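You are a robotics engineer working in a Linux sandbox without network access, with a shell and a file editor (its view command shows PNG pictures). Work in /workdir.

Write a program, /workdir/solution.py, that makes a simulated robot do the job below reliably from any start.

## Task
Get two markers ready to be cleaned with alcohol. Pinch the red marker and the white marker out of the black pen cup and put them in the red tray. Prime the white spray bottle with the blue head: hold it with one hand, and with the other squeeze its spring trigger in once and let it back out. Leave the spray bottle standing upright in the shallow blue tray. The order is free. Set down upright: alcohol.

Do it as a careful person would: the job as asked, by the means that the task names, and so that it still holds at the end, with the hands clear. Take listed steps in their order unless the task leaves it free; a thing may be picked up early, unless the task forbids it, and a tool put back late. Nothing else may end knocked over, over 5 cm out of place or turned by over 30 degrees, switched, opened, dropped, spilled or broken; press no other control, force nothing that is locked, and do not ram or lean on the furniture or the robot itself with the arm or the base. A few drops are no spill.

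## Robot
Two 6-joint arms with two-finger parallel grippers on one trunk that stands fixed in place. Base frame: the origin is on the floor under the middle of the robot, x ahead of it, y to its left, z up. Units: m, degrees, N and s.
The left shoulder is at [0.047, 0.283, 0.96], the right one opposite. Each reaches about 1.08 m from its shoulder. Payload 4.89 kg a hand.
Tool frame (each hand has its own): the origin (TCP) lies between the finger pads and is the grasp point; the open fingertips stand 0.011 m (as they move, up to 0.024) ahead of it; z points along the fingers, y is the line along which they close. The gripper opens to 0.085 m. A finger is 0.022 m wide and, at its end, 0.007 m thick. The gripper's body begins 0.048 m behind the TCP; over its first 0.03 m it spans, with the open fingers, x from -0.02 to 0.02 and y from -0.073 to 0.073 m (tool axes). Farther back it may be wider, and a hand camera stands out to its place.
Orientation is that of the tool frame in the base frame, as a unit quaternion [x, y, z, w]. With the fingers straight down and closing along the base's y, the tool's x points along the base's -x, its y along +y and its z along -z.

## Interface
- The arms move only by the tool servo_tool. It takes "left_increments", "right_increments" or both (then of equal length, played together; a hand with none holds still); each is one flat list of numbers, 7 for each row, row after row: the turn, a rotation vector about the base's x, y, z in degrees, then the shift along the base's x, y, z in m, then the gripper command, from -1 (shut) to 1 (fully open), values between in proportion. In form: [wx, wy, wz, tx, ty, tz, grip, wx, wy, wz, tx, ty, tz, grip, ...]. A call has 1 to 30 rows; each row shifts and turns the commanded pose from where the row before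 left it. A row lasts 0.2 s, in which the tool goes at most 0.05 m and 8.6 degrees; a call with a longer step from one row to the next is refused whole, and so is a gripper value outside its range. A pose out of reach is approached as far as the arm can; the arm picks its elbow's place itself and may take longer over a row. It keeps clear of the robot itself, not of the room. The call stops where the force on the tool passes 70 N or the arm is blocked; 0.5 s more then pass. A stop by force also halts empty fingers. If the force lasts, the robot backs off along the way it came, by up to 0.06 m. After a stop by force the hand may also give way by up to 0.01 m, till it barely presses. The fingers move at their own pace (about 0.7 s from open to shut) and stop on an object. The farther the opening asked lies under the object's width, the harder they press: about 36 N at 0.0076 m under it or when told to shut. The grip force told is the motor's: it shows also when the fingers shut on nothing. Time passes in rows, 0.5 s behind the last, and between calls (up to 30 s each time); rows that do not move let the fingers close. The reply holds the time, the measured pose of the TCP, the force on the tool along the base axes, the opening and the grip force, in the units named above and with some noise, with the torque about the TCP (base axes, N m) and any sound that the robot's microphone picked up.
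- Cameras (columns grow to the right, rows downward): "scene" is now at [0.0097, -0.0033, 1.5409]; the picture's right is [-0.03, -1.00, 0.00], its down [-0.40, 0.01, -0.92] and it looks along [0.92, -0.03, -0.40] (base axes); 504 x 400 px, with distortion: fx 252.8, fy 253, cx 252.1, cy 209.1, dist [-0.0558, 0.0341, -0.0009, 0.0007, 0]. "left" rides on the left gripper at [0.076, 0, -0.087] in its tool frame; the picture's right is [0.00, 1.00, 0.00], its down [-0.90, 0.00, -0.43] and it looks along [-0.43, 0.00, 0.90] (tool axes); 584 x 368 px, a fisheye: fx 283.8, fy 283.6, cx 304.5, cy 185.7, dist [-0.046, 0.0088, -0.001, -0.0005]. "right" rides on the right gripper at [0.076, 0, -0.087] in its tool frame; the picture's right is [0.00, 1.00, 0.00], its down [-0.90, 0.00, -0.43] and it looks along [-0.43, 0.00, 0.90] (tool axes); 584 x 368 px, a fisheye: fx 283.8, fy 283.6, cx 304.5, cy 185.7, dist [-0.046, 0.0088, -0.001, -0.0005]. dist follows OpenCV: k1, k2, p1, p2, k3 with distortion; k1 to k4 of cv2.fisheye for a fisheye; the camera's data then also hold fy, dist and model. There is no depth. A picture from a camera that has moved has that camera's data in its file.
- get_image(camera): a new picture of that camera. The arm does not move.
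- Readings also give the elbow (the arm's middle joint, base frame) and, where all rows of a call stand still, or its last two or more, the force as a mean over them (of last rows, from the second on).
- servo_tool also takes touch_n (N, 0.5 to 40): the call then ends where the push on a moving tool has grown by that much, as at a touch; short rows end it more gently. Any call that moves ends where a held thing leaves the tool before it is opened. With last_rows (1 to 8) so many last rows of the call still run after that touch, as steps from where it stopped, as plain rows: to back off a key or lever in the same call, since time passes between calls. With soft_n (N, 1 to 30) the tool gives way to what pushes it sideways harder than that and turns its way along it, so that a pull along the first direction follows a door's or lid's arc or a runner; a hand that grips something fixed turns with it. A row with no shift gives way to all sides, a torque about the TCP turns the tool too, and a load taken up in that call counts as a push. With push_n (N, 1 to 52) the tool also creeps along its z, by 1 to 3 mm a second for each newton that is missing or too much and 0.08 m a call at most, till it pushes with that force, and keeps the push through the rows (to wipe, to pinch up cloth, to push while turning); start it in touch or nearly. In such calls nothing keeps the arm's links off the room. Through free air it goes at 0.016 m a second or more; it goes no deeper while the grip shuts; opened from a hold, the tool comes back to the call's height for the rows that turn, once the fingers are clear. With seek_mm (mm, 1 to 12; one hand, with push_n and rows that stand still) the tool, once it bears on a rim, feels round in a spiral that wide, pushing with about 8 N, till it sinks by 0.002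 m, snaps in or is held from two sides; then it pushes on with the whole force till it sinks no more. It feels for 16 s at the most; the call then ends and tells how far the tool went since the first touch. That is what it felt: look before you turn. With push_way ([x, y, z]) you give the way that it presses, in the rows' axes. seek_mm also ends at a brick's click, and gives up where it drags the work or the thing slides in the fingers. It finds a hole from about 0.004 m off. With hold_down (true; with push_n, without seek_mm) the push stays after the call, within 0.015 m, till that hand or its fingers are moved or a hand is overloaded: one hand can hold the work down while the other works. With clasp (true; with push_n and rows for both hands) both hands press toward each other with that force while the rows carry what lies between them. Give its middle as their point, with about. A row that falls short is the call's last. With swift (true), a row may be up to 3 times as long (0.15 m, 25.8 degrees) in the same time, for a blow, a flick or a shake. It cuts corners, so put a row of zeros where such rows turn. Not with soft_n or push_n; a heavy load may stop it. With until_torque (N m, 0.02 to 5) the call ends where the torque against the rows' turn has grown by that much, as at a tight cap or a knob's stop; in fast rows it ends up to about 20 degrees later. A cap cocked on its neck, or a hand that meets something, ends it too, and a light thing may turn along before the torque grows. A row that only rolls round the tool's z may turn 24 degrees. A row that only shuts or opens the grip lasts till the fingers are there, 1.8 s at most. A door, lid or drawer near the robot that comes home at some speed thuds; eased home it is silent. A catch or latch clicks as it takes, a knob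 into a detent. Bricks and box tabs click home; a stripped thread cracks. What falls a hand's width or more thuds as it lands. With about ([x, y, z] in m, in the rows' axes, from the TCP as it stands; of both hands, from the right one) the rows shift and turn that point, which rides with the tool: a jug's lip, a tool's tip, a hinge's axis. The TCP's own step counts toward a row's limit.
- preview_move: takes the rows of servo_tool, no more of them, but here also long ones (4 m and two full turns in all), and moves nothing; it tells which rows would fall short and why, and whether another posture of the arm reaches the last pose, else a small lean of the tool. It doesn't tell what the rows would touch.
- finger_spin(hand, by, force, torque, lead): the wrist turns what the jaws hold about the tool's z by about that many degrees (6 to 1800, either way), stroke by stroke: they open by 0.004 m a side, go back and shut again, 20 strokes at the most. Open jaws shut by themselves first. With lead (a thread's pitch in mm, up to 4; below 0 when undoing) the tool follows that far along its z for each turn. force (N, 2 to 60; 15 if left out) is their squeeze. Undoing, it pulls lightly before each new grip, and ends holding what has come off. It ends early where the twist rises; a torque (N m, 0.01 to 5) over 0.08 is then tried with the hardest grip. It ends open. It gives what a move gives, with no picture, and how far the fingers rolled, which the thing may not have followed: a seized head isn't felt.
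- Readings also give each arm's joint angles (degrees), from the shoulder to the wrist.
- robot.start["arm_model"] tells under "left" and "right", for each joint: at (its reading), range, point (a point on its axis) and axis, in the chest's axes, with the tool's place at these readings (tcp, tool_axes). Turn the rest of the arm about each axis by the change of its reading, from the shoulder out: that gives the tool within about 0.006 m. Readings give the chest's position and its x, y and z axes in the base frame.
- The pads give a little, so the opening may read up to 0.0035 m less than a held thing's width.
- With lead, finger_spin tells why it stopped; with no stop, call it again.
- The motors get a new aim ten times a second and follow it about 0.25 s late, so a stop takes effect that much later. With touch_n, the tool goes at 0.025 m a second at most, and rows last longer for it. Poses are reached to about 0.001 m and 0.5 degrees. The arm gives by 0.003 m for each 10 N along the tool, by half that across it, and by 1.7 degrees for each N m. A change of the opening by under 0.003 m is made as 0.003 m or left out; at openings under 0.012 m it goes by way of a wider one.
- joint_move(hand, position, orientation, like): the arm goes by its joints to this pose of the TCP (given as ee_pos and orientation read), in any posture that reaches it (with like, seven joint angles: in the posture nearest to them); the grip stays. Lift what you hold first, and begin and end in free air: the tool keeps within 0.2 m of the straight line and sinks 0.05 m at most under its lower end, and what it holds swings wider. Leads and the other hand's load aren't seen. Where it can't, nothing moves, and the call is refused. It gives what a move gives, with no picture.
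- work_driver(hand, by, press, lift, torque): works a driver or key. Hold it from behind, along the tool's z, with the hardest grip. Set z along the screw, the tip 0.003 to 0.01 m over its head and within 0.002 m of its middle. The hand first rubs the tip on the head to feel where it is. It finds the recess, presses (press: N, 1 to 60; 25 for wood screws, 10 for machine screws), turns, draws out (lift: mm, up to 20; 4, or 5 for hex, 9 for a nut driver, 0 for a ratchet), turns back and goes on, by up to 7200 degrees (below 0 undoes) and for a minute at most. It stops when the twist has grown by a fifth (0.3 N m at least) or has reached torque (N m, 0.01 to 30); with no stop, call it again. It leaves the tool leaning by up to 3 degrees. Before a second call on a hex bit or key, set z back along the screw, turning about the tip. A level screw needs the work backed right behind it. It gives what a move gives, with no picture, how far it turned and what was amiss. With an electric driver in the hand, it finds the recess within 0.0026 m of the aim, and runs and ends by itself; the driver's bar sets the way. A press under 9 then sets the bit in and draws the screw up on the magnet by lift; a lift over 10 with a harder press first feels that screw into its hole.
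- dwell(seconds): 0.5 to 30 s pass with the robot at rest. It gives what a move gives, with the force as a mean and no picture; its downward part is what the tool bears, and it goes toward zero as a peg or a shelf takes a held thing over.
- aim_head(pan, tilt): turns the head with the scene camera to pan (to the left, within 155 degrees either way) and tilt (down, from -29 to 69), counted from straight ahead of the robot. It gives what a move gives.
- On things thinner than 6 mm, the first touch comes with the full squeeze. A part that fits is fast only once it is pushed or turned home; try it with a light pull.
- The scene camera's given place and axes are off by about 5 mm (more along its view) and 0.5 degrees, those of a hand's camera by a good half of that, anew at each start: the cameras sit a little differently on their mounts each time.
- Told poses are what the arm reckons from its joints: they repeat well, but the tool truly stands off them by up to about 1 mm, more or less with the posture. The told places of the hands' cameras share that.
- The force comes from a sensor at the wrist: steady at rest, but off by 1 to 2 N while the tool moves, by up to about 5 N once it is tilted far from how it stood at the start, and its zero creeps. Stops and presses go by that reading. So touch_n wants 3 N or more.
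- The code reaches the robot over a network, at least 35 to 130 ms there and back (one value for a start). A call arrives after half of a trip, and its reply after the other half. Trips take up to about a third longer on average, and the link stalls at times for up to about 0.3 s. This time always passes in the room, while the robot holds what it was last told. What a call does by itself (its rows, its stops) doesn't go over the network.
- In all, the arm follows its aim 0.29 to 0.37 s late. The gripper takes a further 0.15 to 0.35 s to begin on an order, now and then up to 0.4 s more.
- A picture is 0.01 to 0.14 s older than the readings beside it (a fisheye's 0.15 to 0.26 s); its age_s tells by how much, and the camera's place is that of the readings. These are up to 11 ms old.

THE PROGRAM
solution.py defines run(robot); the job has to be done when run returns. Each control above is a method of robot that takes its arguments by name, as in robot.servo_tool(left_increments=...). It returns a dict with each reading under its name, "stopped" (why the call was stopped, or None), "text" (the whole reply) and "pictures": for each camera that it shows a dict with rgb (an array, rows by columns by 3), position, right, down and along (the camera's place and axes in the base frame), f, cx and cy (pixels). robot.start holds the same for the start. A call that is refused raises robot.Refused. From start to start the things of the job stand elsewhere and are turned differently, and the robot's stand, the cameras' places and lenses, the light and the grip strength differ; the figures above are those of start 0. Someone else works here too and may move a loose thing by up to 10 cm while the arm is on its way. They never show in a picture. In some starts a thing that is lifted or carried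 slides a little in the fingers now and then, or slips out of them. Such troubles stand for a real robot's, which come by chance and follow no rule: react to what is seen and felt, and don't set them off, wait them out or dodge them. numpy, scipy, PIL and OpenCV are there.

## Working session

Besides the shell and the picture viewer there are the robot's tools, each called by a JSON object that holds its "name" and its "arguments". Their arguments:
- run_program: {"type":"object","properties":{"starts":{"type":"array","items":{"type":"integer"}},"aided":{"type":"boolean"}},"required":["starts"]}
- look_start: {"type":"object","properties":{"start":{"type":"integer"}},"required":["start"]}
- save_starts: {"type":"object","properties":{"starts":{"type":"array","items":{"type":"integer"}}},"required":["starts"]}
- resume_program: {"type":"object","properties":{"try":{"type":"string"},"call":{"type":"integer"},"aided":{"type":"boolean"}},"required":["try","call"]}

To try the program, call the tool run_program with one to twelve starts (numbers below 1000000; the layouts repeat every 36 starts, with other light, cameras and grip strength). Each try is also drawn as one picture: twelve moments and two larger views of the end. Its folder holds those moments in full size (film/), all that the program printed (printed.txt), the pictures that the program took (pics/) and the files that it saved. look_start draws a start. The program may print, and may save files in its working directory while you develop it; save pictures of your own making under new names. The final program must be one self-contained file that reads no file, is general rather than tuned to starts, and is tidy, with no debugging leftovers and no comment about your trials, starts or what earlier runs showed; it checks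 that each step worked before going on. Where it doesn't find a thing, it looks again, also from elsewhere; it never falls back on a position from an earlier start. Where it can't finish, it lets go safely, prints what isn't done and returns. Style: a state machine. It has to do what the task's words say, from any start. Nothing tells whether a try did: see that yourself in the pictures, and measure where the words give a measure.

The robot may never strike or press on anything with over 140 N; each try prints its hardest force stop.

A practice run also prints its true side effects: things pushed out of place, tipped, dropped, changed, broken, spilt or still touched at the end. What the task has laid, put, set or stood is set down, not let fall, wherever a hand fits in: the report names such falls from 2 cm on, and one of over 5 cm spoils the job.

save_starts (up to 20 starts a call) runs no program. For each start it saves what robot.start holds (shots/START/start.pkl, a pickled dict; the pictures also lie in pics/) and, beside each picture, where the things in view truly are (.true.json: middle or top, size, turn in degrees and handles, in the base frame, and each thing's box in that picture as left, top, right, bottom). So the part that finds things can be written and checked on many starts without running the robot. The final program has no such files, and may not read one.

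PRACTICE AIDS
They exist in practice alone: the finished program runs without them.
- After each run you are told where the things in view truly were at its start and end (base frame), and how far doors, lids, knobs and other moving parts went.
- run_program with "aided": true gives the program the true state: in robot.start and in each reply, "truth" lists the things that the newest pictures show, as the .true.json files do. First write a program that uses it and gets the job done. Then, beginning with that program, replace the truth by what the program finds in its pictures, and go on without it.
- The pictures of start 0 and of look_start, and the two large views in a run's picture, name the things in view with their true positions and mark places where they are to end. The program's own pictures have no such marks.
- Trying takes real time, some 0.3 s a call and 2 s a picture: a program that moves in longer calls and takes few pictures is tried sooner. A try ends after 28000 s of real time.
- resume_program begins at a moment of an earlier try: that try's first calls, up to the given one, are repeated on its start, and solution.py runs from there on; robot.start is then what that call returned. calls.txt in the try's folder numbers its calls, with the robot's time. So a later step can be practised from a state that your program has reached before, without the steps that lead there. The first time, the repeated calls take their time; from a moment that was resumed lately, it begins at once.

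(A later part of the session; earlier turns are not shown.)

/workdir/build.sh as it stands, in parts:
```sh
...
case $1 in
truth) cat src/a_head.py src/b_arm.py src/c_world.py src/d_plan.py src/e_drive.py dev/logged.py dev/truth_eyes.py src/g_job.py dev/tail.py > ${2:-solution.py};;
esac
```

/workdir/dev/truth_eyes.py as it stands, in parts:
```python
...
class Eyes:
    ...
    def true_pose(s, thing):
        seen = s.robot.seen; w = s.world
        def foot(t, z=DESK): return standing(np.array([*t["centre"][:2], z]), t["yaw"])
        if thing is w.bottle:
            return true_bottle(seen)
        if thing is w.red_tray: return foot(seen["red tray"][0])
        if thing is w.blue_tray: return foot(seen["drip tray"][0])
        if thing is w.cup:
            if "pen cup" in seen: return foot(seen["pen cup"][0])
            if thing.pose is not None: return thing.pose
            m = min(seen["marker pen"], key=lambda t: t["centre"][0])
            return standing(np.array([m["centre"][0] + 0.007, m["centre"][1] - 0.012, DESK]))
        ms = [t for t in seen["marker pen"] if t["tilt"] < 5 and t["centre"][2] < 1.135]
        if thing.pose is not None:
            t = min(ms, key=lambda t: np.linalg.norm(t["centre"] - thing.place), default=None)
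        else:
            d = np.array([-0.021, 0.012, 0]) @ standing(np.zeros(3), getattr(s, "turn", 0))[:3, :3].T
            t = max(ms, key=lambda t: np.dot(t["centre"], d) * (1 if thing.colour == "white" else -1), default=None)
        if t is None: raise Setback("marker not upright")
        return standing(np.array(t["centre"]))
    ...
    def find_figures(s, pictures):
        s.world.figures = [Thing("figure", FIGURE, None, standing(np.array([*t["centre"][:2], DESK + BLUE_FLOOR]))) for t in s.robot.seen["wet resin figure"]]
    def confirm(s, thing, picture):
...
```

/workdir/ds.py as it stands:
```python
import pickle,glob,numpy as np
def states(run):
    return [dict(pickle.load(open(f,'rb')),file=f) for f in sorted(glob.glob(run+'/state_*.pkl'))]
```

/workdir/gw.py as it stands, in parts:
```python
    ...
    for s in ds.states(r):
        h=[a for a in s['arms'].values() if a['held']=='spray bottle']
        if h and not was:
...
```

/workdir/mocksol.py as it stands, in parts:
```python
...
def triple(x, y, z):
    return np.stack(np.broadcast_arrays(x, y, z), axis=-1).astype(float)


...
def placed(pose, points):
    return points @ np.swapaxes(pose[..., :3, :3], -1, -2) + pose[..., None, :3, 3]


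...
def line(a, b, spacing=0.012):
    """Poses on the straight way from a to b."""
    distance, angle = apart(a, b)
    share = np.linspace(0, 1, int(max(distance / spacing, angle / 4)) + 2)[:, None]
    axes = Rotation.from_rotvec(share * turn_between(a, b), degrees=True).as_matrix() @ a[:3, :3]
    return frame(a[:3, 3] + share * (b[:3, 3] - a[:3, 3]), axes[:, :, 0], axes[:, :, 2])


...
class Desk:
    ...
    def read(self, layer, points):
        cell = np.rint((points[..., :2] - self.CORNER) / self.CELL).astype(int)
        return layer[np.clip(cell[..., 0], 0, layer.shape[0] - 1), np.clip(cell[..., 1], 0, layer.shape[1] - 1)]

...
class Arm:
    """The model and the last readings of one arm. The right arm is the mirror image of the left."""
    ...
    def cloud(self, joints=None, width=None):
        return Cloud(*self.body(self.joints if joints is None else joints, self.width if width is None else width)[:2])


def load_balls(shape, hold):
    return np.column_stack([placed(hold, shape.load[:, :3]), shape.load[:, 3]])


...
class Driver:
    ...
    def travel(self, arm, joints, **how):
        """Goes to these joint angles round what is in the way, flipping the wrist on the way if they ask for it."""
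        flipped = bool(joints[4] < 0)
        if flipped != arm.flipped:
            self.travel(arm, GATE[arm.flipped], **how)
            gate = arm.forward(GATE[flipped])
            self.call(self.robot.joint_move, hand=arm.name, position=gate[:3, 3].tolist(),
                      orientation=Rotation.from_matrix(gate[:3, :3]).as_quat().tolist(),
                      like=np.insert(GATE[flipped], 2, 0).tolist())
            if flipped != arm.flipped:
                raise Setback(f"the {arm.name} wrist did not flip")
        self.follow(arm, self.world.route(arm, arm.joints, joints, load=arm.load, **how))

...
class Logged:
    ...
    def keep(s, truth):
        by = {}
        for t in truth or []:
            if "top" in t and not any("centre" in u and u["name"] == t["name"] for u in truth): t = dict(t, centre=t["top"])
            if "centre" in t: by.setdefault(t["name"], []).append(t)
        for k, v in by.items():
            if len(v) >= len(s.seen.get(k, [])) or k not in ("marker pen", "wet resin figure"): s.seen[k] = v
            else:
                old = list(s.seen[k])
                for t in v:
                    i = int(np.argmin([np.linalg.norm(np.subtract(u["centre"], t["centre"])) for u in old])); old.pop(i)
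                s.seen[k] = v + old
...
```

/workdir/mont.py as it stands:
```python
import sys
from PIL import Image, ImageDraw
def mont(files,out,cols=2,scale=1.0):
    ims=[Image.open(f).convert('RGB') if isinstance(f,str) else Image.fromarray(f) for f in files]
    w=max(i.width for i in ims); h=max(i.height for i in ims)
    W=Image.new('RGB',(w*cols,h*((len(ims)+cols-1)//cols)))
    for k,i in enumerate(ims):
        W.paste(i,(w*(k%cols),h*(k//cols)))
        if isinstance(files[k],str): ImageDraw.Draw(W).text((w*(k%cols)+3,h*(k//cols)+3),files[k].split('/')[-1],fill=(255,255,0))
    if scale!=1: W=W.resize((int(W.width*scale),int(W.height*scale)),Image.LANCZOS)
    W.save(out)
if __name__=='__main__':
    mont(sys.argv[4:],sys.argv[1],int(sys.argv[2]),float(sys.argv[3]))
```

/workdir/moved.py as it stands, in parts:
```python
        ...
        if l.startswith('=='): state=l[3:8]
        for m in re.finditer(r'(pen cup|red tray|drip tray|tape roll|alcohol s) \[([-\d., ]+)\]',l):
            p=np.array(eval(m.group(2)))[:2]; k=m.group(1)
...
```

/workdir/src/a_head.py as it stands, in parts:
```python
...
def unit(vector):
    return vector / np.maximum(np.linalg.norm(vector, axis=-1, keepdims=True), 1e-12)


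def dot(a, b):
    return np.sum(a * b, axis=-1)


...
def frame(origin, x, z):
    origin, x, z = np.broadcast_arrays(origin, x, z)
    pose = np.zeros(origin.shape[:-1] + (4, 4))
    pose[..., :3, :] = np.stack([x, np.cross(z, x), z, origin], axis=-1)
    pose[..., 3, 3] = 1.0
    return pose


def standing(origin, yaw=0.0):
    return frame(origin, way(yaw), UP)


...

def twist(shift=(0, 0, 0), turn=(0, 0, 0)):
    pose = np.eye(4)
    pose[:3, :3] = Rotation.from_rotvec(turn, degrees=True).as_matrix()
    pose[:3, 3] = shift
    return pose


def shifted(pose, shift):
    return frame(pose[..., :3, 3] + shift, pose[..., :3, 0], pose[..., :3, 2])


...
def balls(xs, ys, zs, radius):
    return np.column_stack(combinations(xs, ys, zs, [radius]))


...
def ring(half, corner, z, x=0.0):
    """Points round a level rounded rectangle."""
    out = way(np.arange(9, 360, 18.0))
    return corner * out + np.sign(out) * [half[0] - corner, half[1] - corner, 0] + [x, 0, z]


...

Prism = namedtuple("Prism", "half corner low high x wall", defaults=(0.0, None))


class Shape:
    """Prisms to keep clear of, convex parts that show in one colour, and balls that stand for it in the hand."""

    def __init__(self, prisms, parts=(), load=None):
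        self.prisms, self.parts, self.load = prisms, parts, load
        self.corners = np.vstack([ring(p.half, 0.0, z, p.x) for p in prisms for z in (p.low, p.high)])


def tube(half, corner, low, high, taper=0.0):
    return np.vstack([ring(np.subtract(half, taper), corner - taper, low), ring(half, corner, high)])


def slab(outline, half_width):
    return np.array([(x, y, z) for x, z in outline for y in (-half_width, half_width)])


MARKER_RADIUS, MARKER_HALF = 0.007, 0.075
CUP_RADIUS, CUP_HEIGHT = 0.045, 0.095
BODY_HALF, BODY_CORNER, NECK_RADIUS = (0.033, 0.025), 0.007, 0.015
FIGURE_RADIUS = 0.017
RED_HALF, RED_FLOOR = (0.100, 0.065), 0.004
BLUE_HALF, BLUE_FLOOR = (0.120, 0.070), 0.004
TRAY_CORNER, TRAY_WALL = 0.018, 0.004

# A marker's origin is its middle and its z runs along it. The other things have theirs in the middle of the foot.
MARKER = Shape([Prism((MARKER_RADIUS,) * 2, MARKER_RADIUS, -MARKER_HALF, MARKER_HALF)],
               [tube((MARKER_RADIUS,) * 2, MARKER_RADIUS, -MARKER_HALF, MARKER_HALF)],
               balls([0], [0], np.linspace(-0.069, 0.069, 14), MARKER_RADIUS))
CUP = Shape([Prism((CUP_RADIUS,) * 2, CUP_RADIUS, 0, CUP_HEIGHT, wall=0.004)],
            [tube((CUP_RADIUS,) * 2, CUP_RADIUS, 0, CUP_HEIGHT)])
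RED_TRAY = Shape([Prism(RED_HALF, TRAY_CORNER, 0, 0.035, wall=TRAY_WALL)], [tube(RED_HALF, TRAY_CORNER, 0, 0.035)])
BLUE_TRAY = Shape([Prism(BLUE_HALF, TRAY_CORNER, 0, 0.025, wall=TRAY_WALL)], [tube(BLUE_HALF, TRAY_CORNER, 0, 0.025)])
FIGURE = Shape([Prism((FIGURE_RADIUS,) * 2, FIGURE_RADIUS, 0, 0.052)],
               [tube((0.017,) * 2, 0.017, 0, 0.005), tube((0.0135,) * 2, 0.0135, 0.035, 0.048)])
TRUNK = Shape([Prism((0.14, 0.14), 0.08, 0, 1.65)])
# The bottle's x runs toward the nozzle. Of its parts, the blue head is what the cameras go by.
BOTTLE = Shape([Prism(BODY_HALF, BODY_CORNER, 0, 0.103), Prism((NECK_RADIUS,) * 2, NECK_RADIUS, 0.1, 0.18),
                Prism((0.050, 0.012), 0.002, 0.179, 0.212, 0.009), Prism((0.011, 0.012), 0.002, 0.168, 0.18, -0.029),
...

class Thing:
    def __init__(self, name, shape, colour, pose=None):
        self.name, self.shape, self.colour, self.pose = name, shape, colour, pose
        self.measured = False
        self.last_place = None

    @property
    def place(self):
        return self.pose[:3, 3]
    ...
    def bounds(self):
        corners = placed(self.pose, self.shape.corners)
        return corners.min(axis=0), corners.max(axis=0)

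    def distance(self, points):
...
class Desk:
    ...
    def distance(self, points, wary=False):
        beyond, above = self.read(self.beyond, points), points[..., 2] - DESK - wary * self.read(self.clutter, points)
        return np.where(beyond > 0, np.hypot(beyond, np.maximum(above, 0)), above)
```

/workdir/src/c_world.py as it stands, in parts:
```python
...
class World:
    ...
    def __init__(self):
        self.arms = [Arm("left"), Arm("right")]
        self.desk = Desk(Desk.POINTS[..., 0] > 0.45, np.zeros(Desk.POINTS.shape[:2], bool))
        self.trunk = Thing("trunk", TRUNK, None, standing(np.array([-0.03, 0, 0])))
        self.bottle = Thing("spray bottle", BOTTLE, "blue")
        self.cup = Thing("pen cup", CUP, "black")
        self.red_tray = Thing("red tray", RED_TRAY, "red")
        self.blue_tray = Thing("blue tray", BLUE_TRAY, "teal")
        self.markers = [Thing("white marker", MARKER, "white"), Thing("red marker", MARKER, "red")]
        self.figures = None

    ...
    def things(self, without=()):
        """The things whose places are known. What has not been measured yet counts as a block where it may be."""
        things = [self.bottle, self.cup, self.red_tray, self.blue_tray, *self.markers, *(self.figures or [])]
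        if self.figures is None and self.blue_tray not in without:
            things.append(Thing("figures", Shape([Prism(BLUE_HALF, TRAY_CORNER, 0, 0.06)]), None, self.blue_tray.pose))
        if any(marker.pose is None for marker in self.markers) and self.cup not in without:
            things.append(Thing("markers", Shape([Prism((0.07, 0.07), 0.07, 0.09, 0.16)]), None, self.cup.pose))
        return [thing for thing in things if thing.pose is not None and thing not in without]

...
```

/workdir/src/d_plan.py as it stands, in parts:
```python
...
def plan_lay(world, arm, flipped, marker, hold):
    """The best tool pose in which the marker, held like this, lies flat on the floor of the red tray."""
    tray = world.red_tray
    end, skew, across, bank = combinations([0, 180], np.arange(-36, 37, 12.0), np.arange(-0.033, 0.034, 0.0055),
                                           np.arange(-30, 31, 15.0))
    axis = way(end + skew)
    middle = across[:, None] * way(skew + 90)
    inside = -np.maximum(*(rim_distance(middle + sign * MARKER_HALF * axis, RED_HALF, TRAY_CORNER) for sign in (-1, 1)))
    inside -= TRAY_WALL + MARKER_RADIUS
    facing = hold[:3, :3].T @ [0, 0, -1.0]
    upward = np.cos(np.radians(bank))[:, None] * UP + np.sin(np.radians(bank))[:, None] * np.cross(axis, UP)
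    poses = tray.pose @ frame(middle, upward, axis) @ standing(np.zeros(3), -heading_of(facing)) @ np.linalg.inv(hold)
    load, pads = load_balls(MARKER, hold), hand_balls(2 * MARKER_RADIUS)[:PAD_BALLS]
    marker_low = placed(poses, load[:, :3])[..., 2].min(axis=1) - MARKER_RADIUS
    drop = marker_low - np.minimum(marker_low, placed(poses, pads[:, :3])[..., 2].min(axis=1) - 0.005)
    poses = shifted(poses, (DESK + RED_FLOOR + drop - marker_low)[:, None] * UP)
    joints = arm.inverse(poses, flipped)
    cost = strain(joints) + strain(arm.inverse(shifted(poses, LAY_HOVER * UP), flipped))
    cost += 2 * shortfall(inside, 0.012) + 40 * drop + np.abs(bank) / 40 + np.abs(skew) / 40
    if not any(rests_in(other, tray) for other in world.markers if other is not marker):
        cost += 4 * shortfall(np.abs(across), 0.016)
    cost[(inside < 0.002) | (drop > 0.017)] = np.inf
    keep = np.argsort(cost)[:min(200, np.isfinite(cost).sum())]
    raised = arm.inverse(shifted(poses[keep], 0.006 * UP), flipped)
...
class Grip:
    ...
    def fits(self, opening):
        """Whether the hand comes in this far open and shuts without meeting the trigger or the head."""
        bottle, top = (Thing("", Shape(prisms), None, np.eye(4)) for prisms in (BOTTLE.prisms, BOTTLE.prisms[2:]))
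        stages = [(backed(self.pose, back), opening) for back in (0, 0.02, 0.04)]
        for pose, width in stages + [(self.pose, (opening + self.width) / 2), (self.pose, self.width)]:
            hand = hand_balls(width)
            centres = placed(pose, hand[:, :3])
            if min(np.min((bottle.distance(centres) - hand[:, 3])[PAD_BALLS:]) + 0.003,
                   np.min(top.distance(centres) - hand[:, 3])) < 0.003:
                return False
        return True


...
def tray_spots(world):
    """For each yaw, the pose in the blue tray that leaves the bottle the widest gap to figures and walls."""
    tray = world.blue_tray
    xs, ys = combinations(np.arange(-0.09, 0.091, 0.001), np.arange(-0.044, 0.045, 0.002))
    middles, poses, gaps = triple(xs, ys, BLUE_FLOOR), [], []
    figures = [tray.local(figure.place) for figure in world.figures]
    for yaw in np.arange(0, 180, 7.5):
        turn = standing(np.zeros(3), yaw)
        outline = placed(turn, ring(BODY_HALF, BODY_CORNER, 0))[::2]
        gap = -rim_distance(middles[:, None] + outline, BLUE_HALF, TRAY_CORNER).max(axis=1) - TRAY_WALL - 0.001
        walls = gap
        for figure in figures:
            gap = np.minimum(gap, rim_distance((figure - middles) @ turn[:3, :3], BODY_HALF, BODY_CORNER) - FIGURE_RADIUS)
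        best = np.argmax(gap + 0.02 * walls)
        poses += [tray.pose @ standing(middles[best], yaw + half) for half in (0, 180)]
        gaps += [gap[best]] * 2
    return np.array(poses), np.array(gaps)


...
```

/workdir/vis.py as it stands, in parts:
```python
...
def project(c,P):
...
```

View /workdir/v/a.png

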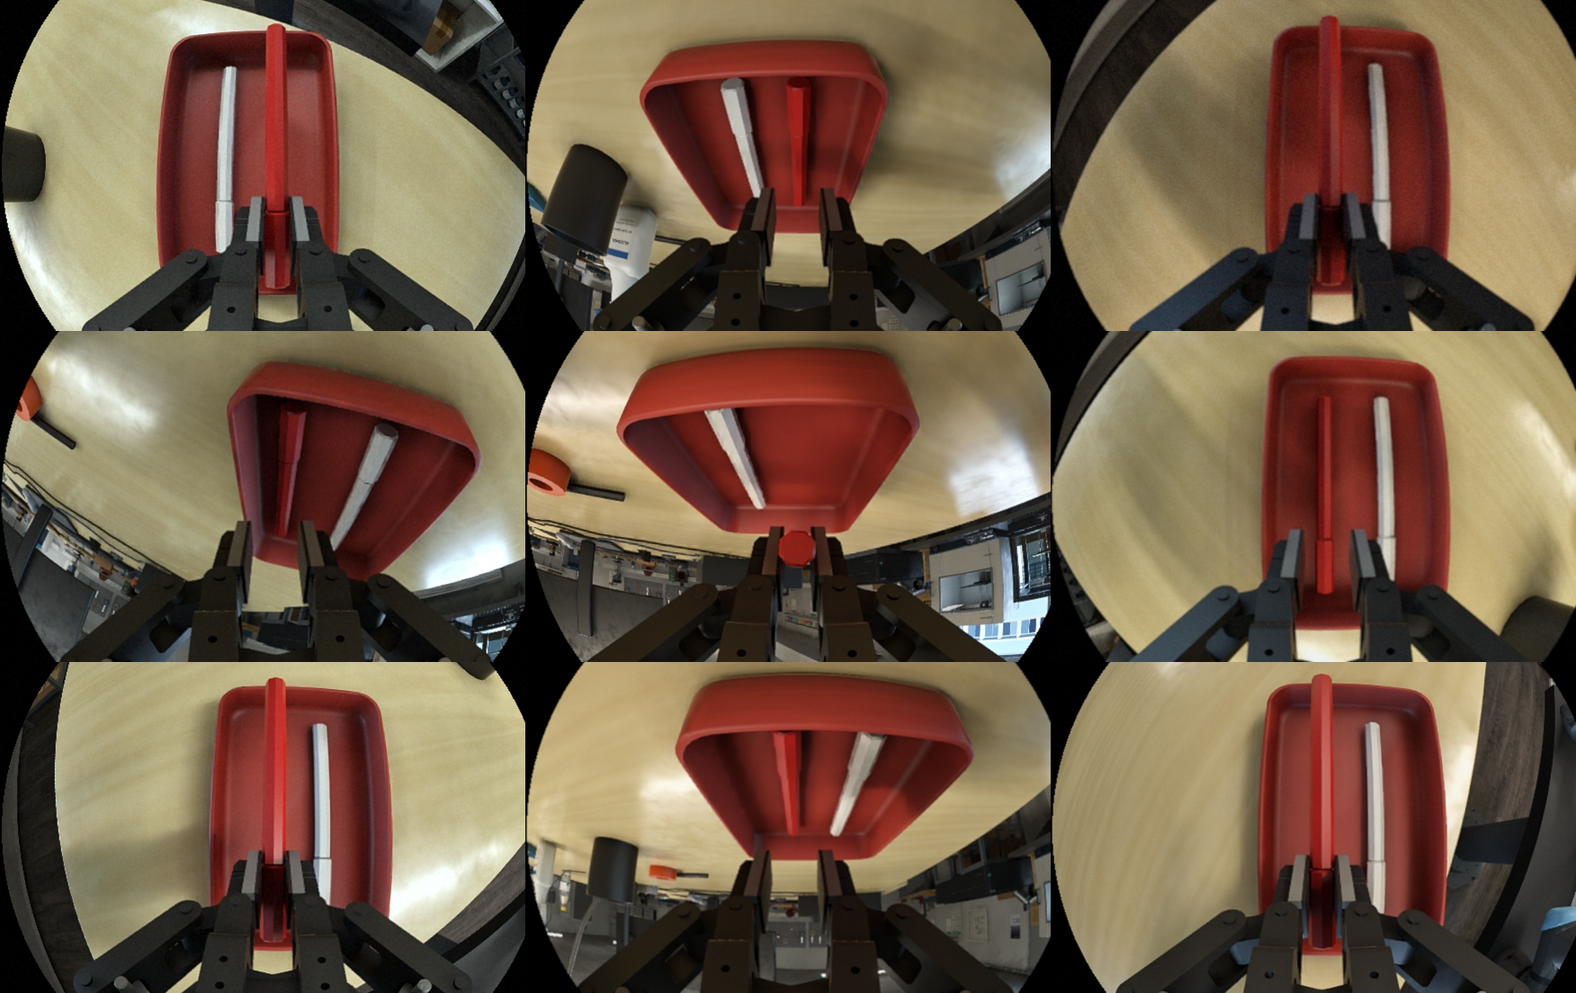

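```bash
cd /workdir && cat > col.py <<'EOF'
import ds, glob, numpy as np, cv2, pickle, vis, mocksol as S
import matplotlib; matplotlib.use('Agg'); import matplotlib.pyplot as plt
runs=sorted(glob.glob('runs/008_*')+glob.glob('runs/010_*'))
meds=[];samples={k:[] for k in ['desk','red tray','teal','blue','cup','white','redm','body','fig','tape']}
def cam(p): return {k:(np.array(v) if isinstance(v,list) else v) for k,v in p.items()}
def grab(c,rgb,P):
    uv=vis.project(c,P); ok=((P-c['position'])@c['along']>0.03)&(uv[:,0]>60)&(uv[:,0]<rgb.shape[1]-60)&(uv[:,1]>2)&(uv[:,1]<rgb.shape[0]*(0.6 if c['model']=='fisheye' else 0.95))
    uv=np.rint(uv[ok]).astype(int); return rgb[uv[:,1],uv[:,0]]
rng=np.random.default_rng(0)
for r in runs:
    for s in ds.states(r):
        if any(a['held'] for a in s['arms'].values()): continue
        c=cam(s['pic']); rgb=c['rgb'].astype(np.float32); T=s['things']
        P=S.triple(rng.uniform(0.55,1.2,1500),rng.uniform(-0.7,0.6,1500),1.05)
        d=grab(c,rgb,P)
        d=d[(d[:,0]>90)&(d[:,2]<0.88*d[:,0])&(d[:,1]>0.75*d[:,0])]
        if len(d)<30: continue
        m=np.median(d,0); meds.append((r[-7:],s['camera'],*m)); rgb=rgb*np.array([215,200,150])/m
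        samples['desk'].append(grab(c,rgb,P[:60]))
        if T['red tray'] is None or s['camera']=='scene': continue
        def near(k): return T[k] is not None and np.linalg.norm(T[k][:3,3]-c['position'])<0.42 and np.linalg.norm(T[k][:3,3]-c['position'])>0.2
        u=lambda a,b:rng.uniform(a,b,20)
        if near('red tray'): samples['red tray'].append(grab(c,rgb,S.placed(T['red tray'],S.triple(u(-.09,.09),u(-.055,.055),0.02))))
        if near('blue tray'): samples['teal'].append(grab(c,rgb,S.placed(T['blue tray'],S.triple(u(-.11,.11),u(-.06,.06),0.015))))
        if near('pen cup'): samples['cup'].append(grab(c,rgb,S.placed(T['pen cup'],S.triple(u(-.028,.028),u(-.028,.028),u(0.005,0.05)))))
        if near('spray bottle'):
            samples['blue'].append(grab(c,rgb,S.placed(T['spray bottle'],S.triple(u(-.025,.03),u(-.007,.007),u(0.193,0.205)))))
            samples['body'].append(grab(c,rgb,S.placed(T['spray bottle'],S.triple(u(-.025,.025),u(-.018,.018),u(0.005,0.05)))))
        for t in s['truth'] or []:
            if 'centre' not in t or np.linalg.norm(t['centre']-c['position'])>0.4: continue
            if t['name']=='marker pen' and t['tilt']<3:
                k='white' if any(np.linalg.norm(np.subtract(t['centre'],T['pen cup'][:3,3])[:2]-v)<0.004 for v in ([-.007,.012],[.003,.014])) else 'redm'
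                samples[k].append(grab(c,rgb,t['centre']+S.triple(u(-.002,.002),u(-.002,.002),u(0.025,0.068))))
            if t['name']=='wet resin figure': samples['fig'].append(grab(c,rgb,t['centre']+S.triple(u(-.004,.004),u(-.004,.004),u(-0.022,0.015))))
            if t['name']=='tape roll': samples['tape'].append(grab(c,rgb,t['centre']+S.triple(u(-.015,.015),u(-.015,.015),0)))
M=np.array([m[2:] for m in meds]); print(np.percentile(M,[0,5,50,95,100],axis=0).round(), np.percentile(M[:,1:]/M[:,:1],[0,5,50,95,100],axis=0).round(2))
fig,ax=plt.subplots(1,3,figsize=(19,7))
col=dict(desk='tan',teal='c',blue='b',cup='k',white='m',redm='r',body='pink',fig='g',tape='orange'); col['red tray']='darkred'
for k,v in samples.items():
    v=np.vstack(v); v=v[rng.permutation(len(v))[:900]]; t=v.sum(1)+1
    ax[0].plot(v[:,0]/t,v[:,2]/t,'.',ms=3,c=col[k],label=k); ax[1].plot(v[:,2]/t,t/3,'.',ms=3,c=col[k]); ax[2].plot(v[:,0]/t,t/3,'.',ms=3,c=col[k])
ax[0].legend(); ax[0].set_xlabel('r'); ax[0].set_ylabel('b'); ax[1].set_xlabel('b'); ax[2].set_xlabel('r')
for a in ax: a.grid()
plt.tight_layout(); plt.savefig('v/a.png',dpi=90)
EOF
python3 col.py
```

```text
Traceback (most recent call last):
  File "/workdir/col.py", line 2, in <module>
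    import matplotlib; matplotlib.use('Agg'); import matplotlib.pyplot as plt
    ^^^^^^^^^^^^^^^^^
ModuleNotFoundError: No module named 'matplotlib'
```

View /workdir/v/a.png

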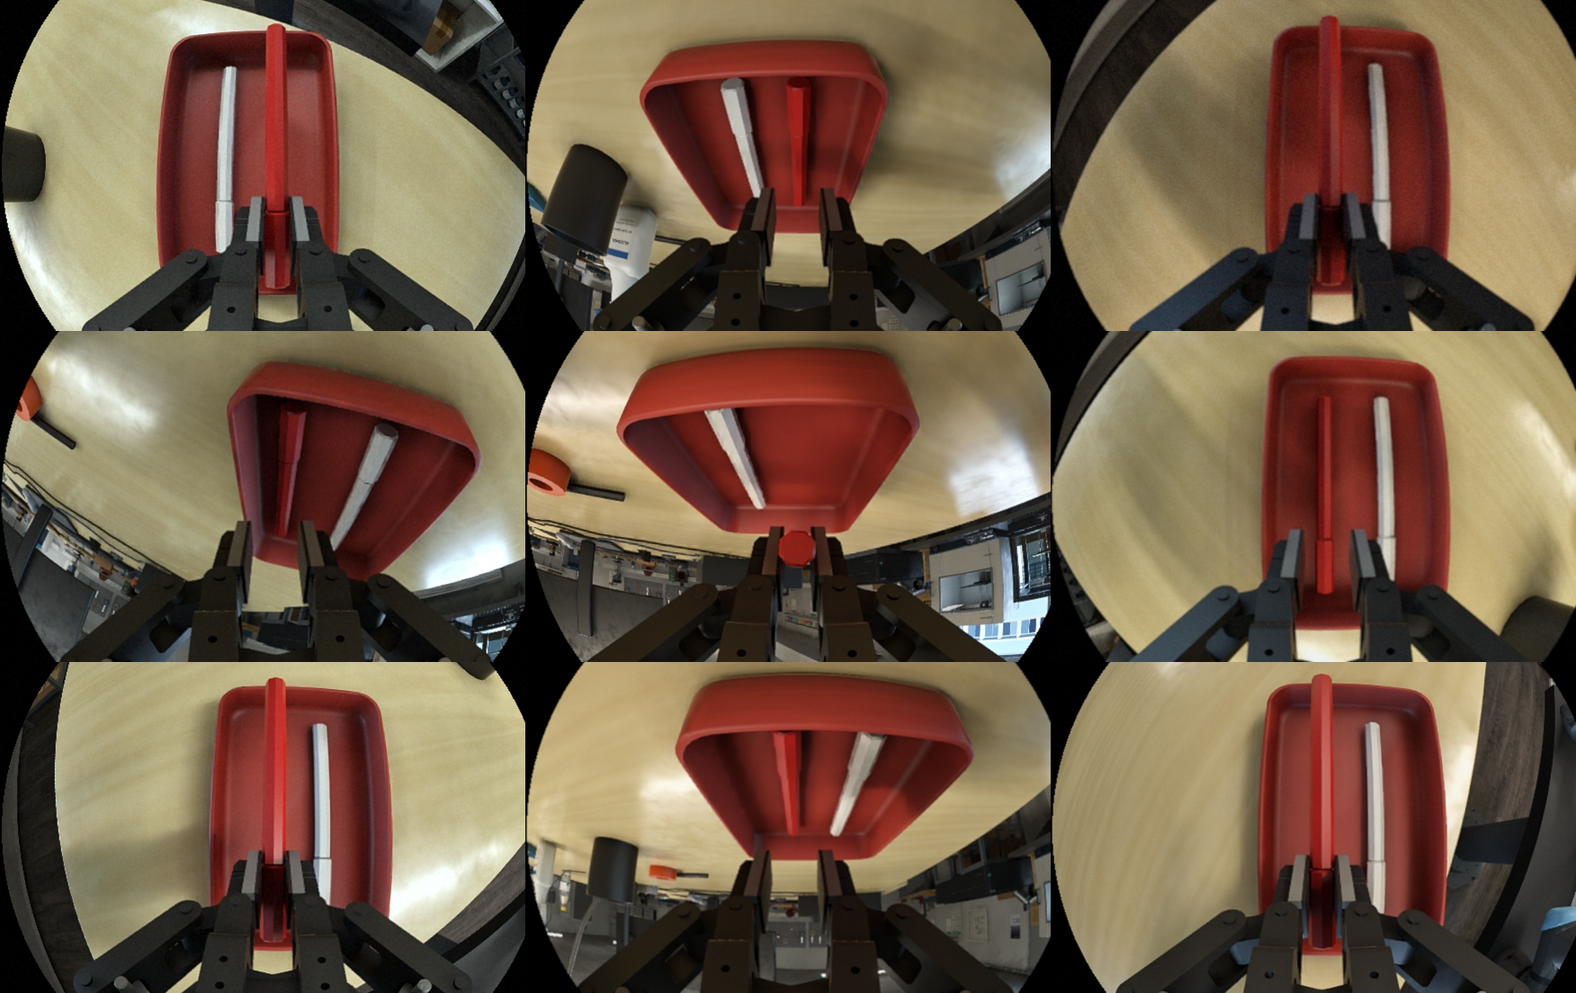

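```bash
cd /workdir && python3 - <<'EOF'
s=open('col.py').read()
s=s.replace("import matplotlib; matplotlib.use('Agg'); import matplotlib.pyplot as plt\n","")
s=s[:s.index("fig,ax=")]+'''
pickle.dump(samples,open('samples.pkl','wb'))
col=dict(desk=(200,170,90),teal=(0,190,190),blue=(0,0,255),cup=(0,0,0),white=(255,0,255),redm=(255,0,0),body=(255,170,200),fig=(0,160,0),tape=(255,140,0)); col['red tray']=(120,0,0)
im=np.full((620,1800,3),255,np.uint8)
for a in range(3):
    for g in range(11):
        cv2.line(im,(a*600+g*60,0),(a*600+g*60,600),(220,220,220)); cv2.line(im,(a*600,g*60),(a*600+600,g*60),(220,220,220)); cv2.putText(im,f'{g/10}',(a*600+g*60,615),0,0.4,(0,0,0))
for k,v in samples.items():
    v=np.vstack(v); v=v[rng.permutation(len(v))[:900]]; t=v.sum(1)+1
    for a,(x,y) in enumerate([(v[:,0]/t,v[:,2]/t),(v[:,2]/t,t/900),(v[:,0]/t,t/900)]):
        for xx,yy in zip(x,y): cv2.circle(im,(int(a*600+xx*600),int(600-yy*600)),1,col[k],-1)
cv2.imwrite('v/a.png',im[...,::-1])
'''
open('col.py','w').write(s)
EOF
python3 col.py
```

```text
[[142. 127.  91.]
 [159. 147. 104.]
 [194. 176. 129.]
 [231. 213. 159.]
 [254. 251. 191.]] [[0.84 0.55]
 [0.87 0.61]
 [0.91 0.67]
 [0.97 0.74]
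 [0.99 0.77]]
```

View /workdir/v/a.png

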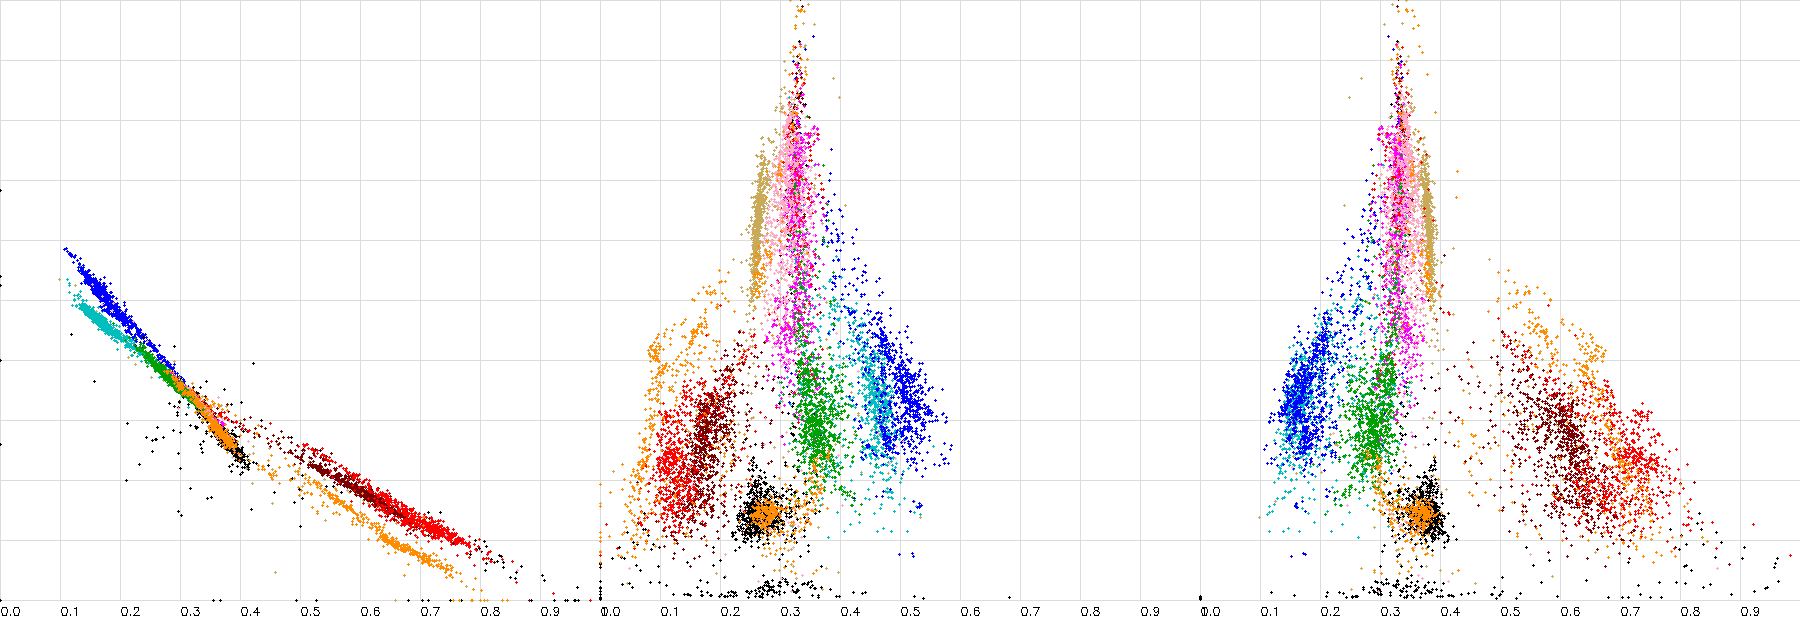

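```bash
cd /workdir && python3 - <<'EOF'
p='src/a_head.py'; s=open(p).read()
s=s.replace('''def twist(shift=(0, 0, 0), turn=(0, 0, 0)):
    pose = np.eye(4)
    pose[:3, :3] = Rotation.from_rotvec(turn, degrees=True).as_matrix()
    pose[:3, 3] = shift
    return pose
''','''def twist(steps):
    """Poses for rows of a shift and a rotation vector."""
    axes = Rotation.from_rotvec(steps[..., 3:], degrees=True).as_matrix()
    return frame(steps[..., :3], axes[..., 0], axes[..., 2])
''')
old=s[s.index('Prism = namedtuple'):s.index('class Thing:')]
new='''Prism = namedtuple("Prism", "half corner low high x wall", defaults=(0.0, None))
Part = namedtuple("Part", "colour corners probes")


class Shape:
    """Prisms to keep clear of, convex parts that show in one colour, and balls that stand for it in the hand."""

    def __init__(self, prisms, parts=(), load=None):
        self.prisms, self.parts, self.load = prisms, parts, load
        self.corners = np.vstack([ring(p.half, 0.0, z, p.x) for p in prisms for z in (p.low, p.high)])


def rod(radius, low, high, wall=None):
    return Prism((radius, radius), radius, low, high, wall=wall)


def turned(*profile):
    """The corners of a round part, from pairs of radius and height."""
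    return np.vstack([ring((radius, radius), radius, z) for radius, z in profile])


def boxed(half, corner, *profile):
    """The corners of a part with a rounded rectangle for a plan, from pairs of inset and height."""
    return np.vstack([ring(np.subtract(half, inset), max(corner - inset, 0.002), z) for inset, z in profile])


def slab(outline, half_width):
    return np.array([(x, y, z) for x, z in outline for y in (-half_width, half_width)])


def marker_shape(colour):
    return Shape([rod(MARKER_RADIUS, -MARKER_HALF, MARKER_HALF)],
                 [Part(colour, turned((MARKER_RADIUS, -MARKER_HALF), (MARKER_RADIUS, MARKER_HALF)), 72)],
                 balls([0], [0], np.linspace(-0.069, 0.069, 14), MARKER_RADIUS))


def tray_shape(colour, half, height):
    return Shape([Prism(half, TRAY_CORNER, 0, height, wall=TRAY_WALL)],
                 [Part(colour, boxed(half, TRAY_CORNER, (0.003, 0), (0, height)), 64)])


MARKER_RADIUS, MARKER_HALF = 0.007, 0.075
CUP_RADIUS, CUP_HEIGHT = 0.045, 0.095
BODY_HALF, BODY_CORNER, NECK_RADIUS = (0.033, 0.025), 0.007, 0.015
FIGURE_RADIUS, FIGURE_HEIGHT = 0.017, 0.052
RED_HALF, BLUE_HALF = (0.100, 0.065), (0.120, 0.070)
TRAY_CORNER, TRAY_WALL, TRAY_FLOOR = 0.018, 0.004, 0.004

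# A marker's origin is its middle and its z runs along it. The other things have theirs in the middle of the foot.
CUP = Shape([rod(CUP_RADIUS, 0, CUP_HEIGHT, wall=0.004)],
            [Part("black", turned((CUP_RADIUS, 0), (CUP_RADIUS, CUP_HEIGHT)), 48)])
FIGURE = Shape([rod(FIGURE_RADIUS, 0, FIGURE_HEIGHT)],
               [Part("grey", turned((0.017, 0), (0.017, 0.005), (0.009, 0.015)), 24),
                Part("grey", turned((0.0135, 0.035), (0.0135, 0.048)), 16)])
TRUNK = Shape([Prism((0.14, 0.14), 0.08, 0, 1.65)])
# The bottle's x runs toward the nozzle.
BOTTLE = Shape([Prism(BODY_HALF, BODY_CORNER, 0, 0.103), rod(NECK_RADIUS, 0.1, 0.18),
                Prism((0.050, 0.012), 0.002, 0.179, 0.212, 0.009), Prism((0.011, 0.012), 0.002, 0.168, 0.18, -0.029),
                Prism((0.006, 0.007), 0.002, 0.142, 0.186, 0.041)],
               [Part("blue", slab([(-0.033, 0.200), (-0.024, 0.209), (0.042, 0.212), (0.045, 0.209), (0.045, 0.190),
                                   (0.012, 0.181), (-0.017, 0.179), (-0.038, 0.179)], 0.012), 48),
                Part("blue", slab([(-0.040, 0.170), (-0.037, 0.168), (-0.017, 0.179), (-0.033, 0.200)], 0.012), 12),
                Part("white", boxed(BODY_HALF, BODY_CORNER, (0.003, 0), (0, 0.005), (0, 0.09), (0.006, 0.102)), 32),
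                Part("white", turned((NECK_RADIUS, 0.124), (NECK_RADIUS, 0.167)), 12)],
               np.vstack([balls([-0.022, 0, 0.022], [-0.014, 0.014], [0.012, 0.04, 0.065, 0.09], 0.013),
                          balls([0], [0], [0.125, 0.155], 0.018), balls([0.041], [0], [0.15, 0.17], 0.008),
                          balls([-0.025, 0, 0.025, 0.045], [0], [0.195], 0.019)]))


'''
s=s.replace(old,new)
s=s.replace('''    def __init__(self, name, shape, colour, pose=None):
        self.name, self.shape, self.colour, self.pose = name, shape, colour, pose''','''    def __init__(self, name, shape, pose=None):
        self.name, self.shape, self.pose = name, shape, pose''')
open(p,'w').write(s)
p='src/c_world.py'; s=open(p).read()
s=s.replace('TRUNK, None, standing','TRUNK, standing').replace('BOTTLE, "blue")','BOTTLE)').replace('CUP, "black")','CUP)').replace('RED_TRAY, "red")','tray_shape("red", RED_HALF, 0.035))').replace('BLUE_TRAY, "teal")','tray_shape("teal", BLUE_HALF, 0.025))')
s=s.replace('[Thing("white marker", MARKER, "white"), Thing("red marker", MARKER, "red")]','[Thing("white marker", marker_shape("white")), Thing("red marker", marker_shape("scarlet"))]').replace(']), None, self.','], ), self.').replace('], ), self.',']), self.')
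open(p,'w').write(s)
p='src/d_plan.py'; s=open(p).read()
s=s.replace('load_balls(MARKER, hold)','load_balls(marker.shape, hold)').replace('RED_FLOOR','TRAY_FLOOR').replace('BLUE_FLOOR','TRAY_FLOOR').replace('Shape(prisms), None, np.eye(4)','Shape(prisms), np.eye(4)')
open(p,'w').write(s)
p='dev/truth_eyes.py'; s=open(p).read()
s=s.replace('thing.colour == "white"','thing.name[0] == "w"').replace('FIGURE, None,','FIGURE,').replace('BLUE_FLOOR','TRAY_FLOOR')
open(p,'w').write(s)
EOF
cat > src/f_sight.py <<'EOF'
# ---------------------------------------------------------------- pictures

WOOD = np.array([215.0, 200.0, 150.0], np.float32)


def ramp(values, zero, one):
    return np.clip((values - zero) / (one - zero), 0, 1)


class Picture:
    """A picture with its colours balanced on the desk's wood, and the balls of the arms as they stood."""

    def __init__(self, data, arms):
        self.position = np.array(data["position"])
        self.axes = np.column_stack([data["right"], data["down"], data["along"]])
        self.focal, self.centre = np.array([data["f"], data["fy"]]), np.array([data["cx"], data["cy"]])
        self.distortion, self.fisheye = data["dist"], data["model"] == "fisheye"
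        rgb = cv2.GaussianBlur(np.asarray(data["rgb"], np.float32), (0, 0), 0.6)
        red, green, blue = np.moveaxis(rgb, -1, 0)
        wood = (red > 100) & (np.abs(green - 0.91 * red) < 0.11 * red) & (np.abs(blue - 0.66 * red) < 0.15 * red)
        self.rgb = rgb * WOOD / (np.median(rgb[wood], axis=0) if wood.sum() > 500 else 0.9 * WOOD)
        centres, radii = np.vstack([arm.centres for arm in arms]), np.concatenate([arm.radii for arm in arms])
        outside = np.linalg.norm(centres - self.position, axis=1) > radii + 0.025
        self.centres, self.radii = centres[outside], radii[outside] + 0.003

    @cached_property
    def colours(self):
        """For each colour, how well each pixel has it, from 0 to 1."""
        total = self.rgb.sum(axis=-1) + 10
        r, g, b = np.moveaxis(self.rgb, -1, 0) / total
        light, redness, coolness = total / WOOD.sum(), r - g - 2.5 * np.maximum(g - b, 0), b - r
        hue = (g - r) / np.maximum(coolness, 0.01)
        return {"red": ramp(redness, 0.03, 0.15) * ramp(light, 0.06, 0.12),
                "scarlet": ramp(redness * total, 25, 150),
                "teal": ramp(coolness, 0.13, 0.24) * ramp(hue, 0.52, 0.64),
                "blue": ramp(coolness, 0.06, 0.22) * ramp(hue, 0.68, 0.56),
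                "white": ramp(coolness, -0.095, -0.035) * ramp(coolness, 0.2, 0.12) * ramp(light, 0.35, 0.7),
                "grey": ramp(coolness, -0.08, -0.03) * ramp(coolness, 0.26, 0.14),
                "black": ramp(light, 0.55, 0.3) * ramp(redness * light, 0.05, 0.02) * ramp(coolness, 0.25, 0.15),
                "wood": ramp(light, 0.45, 0.6) * (r - g < 0.06) * (b > 0.2) * ((coolness < -0.06) | (light > 1.1))}

    def project(self, points):
        x, y, z = np.moveaxis(((points - self.position) @ self.axes).astype(np.float32), -1, 0)
        k = self.distortion
        if self.fisheye:
            radius = np.hypot(x, y) + 1e-9
            angle = np.arctan2(radius, z)
            square = angle * angle
            scale = angle * (1 + square * (k[0] + square * (k[1] + square * (k[2] + square * k[3])))) / radius
            u, v, seen = x * scale, y * scale, angle < 1.04
        else:
            a, b = x / np.maximum(z, 0.01), y / np.maximum(z, 0.01)
            square = a * a + b * b
            scale = 1 + square * (k[0] + square * (k[1] + square * k[4]))
            u = a * scale + 2 * k[2] * a * b + k[3] * (square + 2 * a * a)
            v, seen = b * scale + k[2] * (square + 2 * b * b) + 2 * k[3] * a * b, square < 2.5
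        return np.where(seen[..., None], np.stack([u, v], axis=-1) * self.focal + self.centre, -9).astype(np.float32)

    @staticmethod
    def sample(layer, pixels):
        """The layer's values at a table of pixels."""
        return cv2.remap(layer.astype(np.float32, copy=False), pixels, None, cv2.INTER_LINEAR)

    def shows(self, points, things=()):
        """Which points lie in the picture, hidden by neither the arms nor these things."""
        pixels = self.project(points)
        shown = np.all((pixels > 6) & (pixels < np.subtract(self.rgb.shape[1::-1], 7)), axis=-1)
        rays, centres = points - self.position, self.centres - self.position
        along = np.clip(unit(rays) @ centres.T, 0, np.linalg.norm(rays, axis=1, keepdims=True))
        shown &= np.all(dot(centres, centres) + along * (along - 2 * unit(rays) @ centres.T) > self.radii ** 2, axis=1)
        if things:
            way_out = points[:, None] - np.arange(0.005, 0.25, 0.005)[:, None] * unit(rays)[:, None]
            ahead = dot(way_out - self.position, rays[:, None]) > 0
            for thing in things:
                low, high = thing.bounds()
                near = ahead & np.all((way_out > low - 0.002) & (way_out < high + 0.002), axis=-1)
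                near[near] = thing.distance(way_out[near]) < 0.0015
                shown &= ~near.any(axis=1)
        return shown


# ---------------------------------------------------------------- fitting outlines

PROBE_PIXELS = np.array([-6.0, -2.5, -0.9, 0.9, 2.5, 6.0])
Fit = namedtuple("Fit", "score shown pose")


class Outline:
    """Probes just inside and outside the outline that a part has in a picture, fixed to the thing."""

    def __init__(self, picture, part, pose, things=None):
        self.picture, self.layer = picture, picture.colours[part.colour]
        rays = placed(pose, part.corners) - picture.position
        sight = unit(rays.mean(axis=0))
        view = frame(sight, unit(np.cross(sight, picture.axes[:, 1])), sight)[:3, :3]
        flat = rays @ view[:, :2] / np.maximum(rays @ view[:, 2:], 0.01)
        hull = cv2.convexHull(flat.astype(np.float32), returnPoints=False).ravel()
        hull = np.append(hull, hull[0])
        marks = np.append(0, np.cumsum(np.linalg.norm(np.diff(flat[hull], axis=0), axis=1)))
        at = np.interp((np.arange(part.probes) + 0.5) / part.probes * marks[-1], marks, np.arange(len(hull)))
        start, edge = rays[hull[at.astype(int)]], np.diff(rays[hull], axis=0)[at.astype(int)]
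        points = start + (at % 1)[:, None] * edge
        pixel = np.linalg.norm(points, axis=1, keepdims=True) / picture.focal[0]
        probes = points[:, None] + np.clip(pixel * PROBE_PIXELS, -0.006, 0.006)[..., None] * unit(np.cross(edge, points))[:, None]
        if things is not None:
            probes = probes[picture.shows(points + picture.position, things)]
        self.probes = placed(np.linalg.inv(pose), probes + picture.position)

    def contrast(self, poses):
        """For each pose, the sum over the probes of how much more the inside has the colour than the outside."""
        pixels = self.picture.project(placed(poses, self.probes[::2, [0, -1]].reshape(-1, 3)))
        values = self.picture.sample(self.layer, pixels)
        return 2 * np.sum(values[:, ::2] - values[:, 1::2], axis=1)

    def match(self, poses):
        """Like contrast, and sharper: it also asks for an edge right on the outline."""
        pixels = self.picture.project(placed(poses, self.probes.reshape(-1, 3)))
        deep, inner, _, _, outer, far = self.picture.sample(self.layer, pixels).reshape(len(poses), -1, 6).T
        rgb = self.picture.sample(self.picture.rgb, pixels).reshape(len(poses), -1, 6, 3)
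        edge = np.linalg.norm(rgb[:, :, 2] - rgb[:, :, 3], axis=-1).T
        return np.sum(0.25 * (deep - far) + 0.25 * (inner - outer) + 0.6 * inner * edge / (edge + 40), axis=0)


def refine(shape, pose, pictures, spread, things=(), pivot=None, rounds=12):
    """The pose near this one in which the shape fits the pictures best.

    Spread tells how far it may shift along and turn about the axes of the pivot, which is level unless given.
    """
    pivot = standing(pose[:3, 3]) if pivot is None else pivot
    rest, spread = np.linalg.inv(pivot) @ pose, np.asarray(spread, float)
    random, mean, covariance = np.random.default_rng(0), np.zeros(6), np.eye(6)
    probes = len(pictures) * sum(part.probes for part in shape.parts)
    for remaining in range(rounds, -1, -1):
        pose = pivot @ twist(mean * spread) @ rest
        outlines = [Outline(picture, part, pose, things) for picture in pictures for part in shape.parts]
        outlines = [outline for outline in outlines if len(outline.probes)]
        shown = sum(len(outline.probes) for outline in outlines)
        if not remaining or not shown:
            return Fit(sum(outline.match(pose[None])[0] for outline in outlines) / max(shown, 0.2 * probes), shown / probes, pose)
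        steps = random.multivariate_normal(mean, covariance, 30 * np.count_nonzero(spread), method="eigh")
        scores = sum(outline.match(pivot @ twist(steps * spread) @ rest) for outline in outlines) / shown
        best = steps[np.argsort(0.002 * dot(steps, steps) - scores)[:len(steps) // 7]]
        covariance = 0.2 * covariance + 0.8 * (best - mean).T @ (best - mean) / len(best)
        mean = best.mean(axis=0)


def search(shape, pictures, rests, places, count=4):
    """The few best poses, well apart, of those that the rests take when they are shifted to the places."""
    part, found = shape.parts[0], []
    hints = [cv2.dilate(picture.colours[part.colour], np.ones((7, 7))) for picture in pictures]
    tiles = np.unique(np.rint(places / 0.12), axis=0, return_inverse=True)[1].ravel()
    for rest in rests:
        middles = places + placed(rest, part.corners).mean(axis=0)
        likely = sum(picture.sample(hint, picture.project(middles[None]))[0] > 0.3 for picture, hint in zip(pictures, hints))
        for tile in np.unique(tiles[likely > 0]):
            poses = shifted(rest, places[(tiles == tile) & (likely > 0)])
            middle = shifted(rest, (poses[:, :3, 3] - rest[:3, 3]).mean(axis=0))
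            scores = sum(Outline(picture, part, middle).contrast(poses) for picture in pictures for part in shape.parts)
            found.append((scores.max(), poses[scores.argmax()]))
    best = []
    for _, pose in sorted(found, key=lambda pair: -pair[0]):
        if all(np.abs(placed(pose, shape.corners) - placed(other, shape.corners)).max() > 0.025 for other in best):
            best.append(pose)
            if len(best) == count:
                break
    return best
EOF
cat > vl.py <<'EOF'
"""vision lab"""
import ds, glob, numpy as np, cv2, pickle, time, types
S=types.ModuleType('S'); S.__name__='mocksol'
exec(compile(''.join(open(f'/workdir/{f}.py').read() for f in ['src/a_head','src/b_arm','src/c_world','src/d_plan','src/f_sight','dev/logged']),'S','exec'),S.__dict__)
RUNS=sorted(glob.glob('/workdir/runs/008_*')+glob.glob('/workdir/runs/010_*'))
def pic(s):
    cl=[S.Arm(n).cloud(a['joints'],a['width']) for n,a in s['arms'].items()]
    return S.Picture(s['pic'],cl)
def draw(p,shape,pose,things=(),im=None,col=(0,255,0),scale=1):
    im=cv2.resize(np.clip(p.rgb,0,255).astype(np.uint8),None,fx=scale,fy=scale,interpolation=cv2.INTER_CUBIC) if im is None else im
    for part in shape.parts:
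        o=S.Outline(p,part,pose,things)
        if len(o.probes):
            for u in p.project(S.placed(pose,o.probes[:,2:4].mean(1))): cv2.circle(im,tuple(np.rint((u+0.5)*scale-0.5).astype(int).tolist()),1,col,-1)
    return im
def crop(p,shape,pose,things=(),size=300,extra=()):
    uv=p.project(S.placed(pose,shape.corners)); uv=uv[uv[:,0]!=-9]; c=(uv.max(0)+uv.min(0))/2; h=max((uv.max(0)-uv.min(0)).max()/2*1.2,20)
    sc=size/2/h; im=draw(p,shape,pose,things,scale=sc)
    for sh,po,col in extra: draw(p,sh,po,things,im,col,sc)
    return cv2.getRectSubPix(im,(size,size),tuple(((c+0.5)*sc).tolist()))
EOF
python3 - <<'EOF'
import sys; sys.path.insert(0,'/workdir')
from vl import *
import mont
ims=[]
for r,i in (('008_start0',1),('010_start48',3),('010_start55',22)):
    s=ds.states('/workdir/runs/'+r)[i]; p=pic(s); C=p.colours
    ims.append(np.clip(p.rgb,0,255).astype(np.uint8))
    ims.append((255*np.dstack([C['red'],C['teal'],C['blue']])).astype(np.uint8))
    ims.append((255*np.dstack([C['white'],C['wood']*0.6,C['black']])).astype(np.uint8))
mont.mont(ims,'/workdir/v/a.png',3,0.9)
EOF
```

```text
(no output)
```

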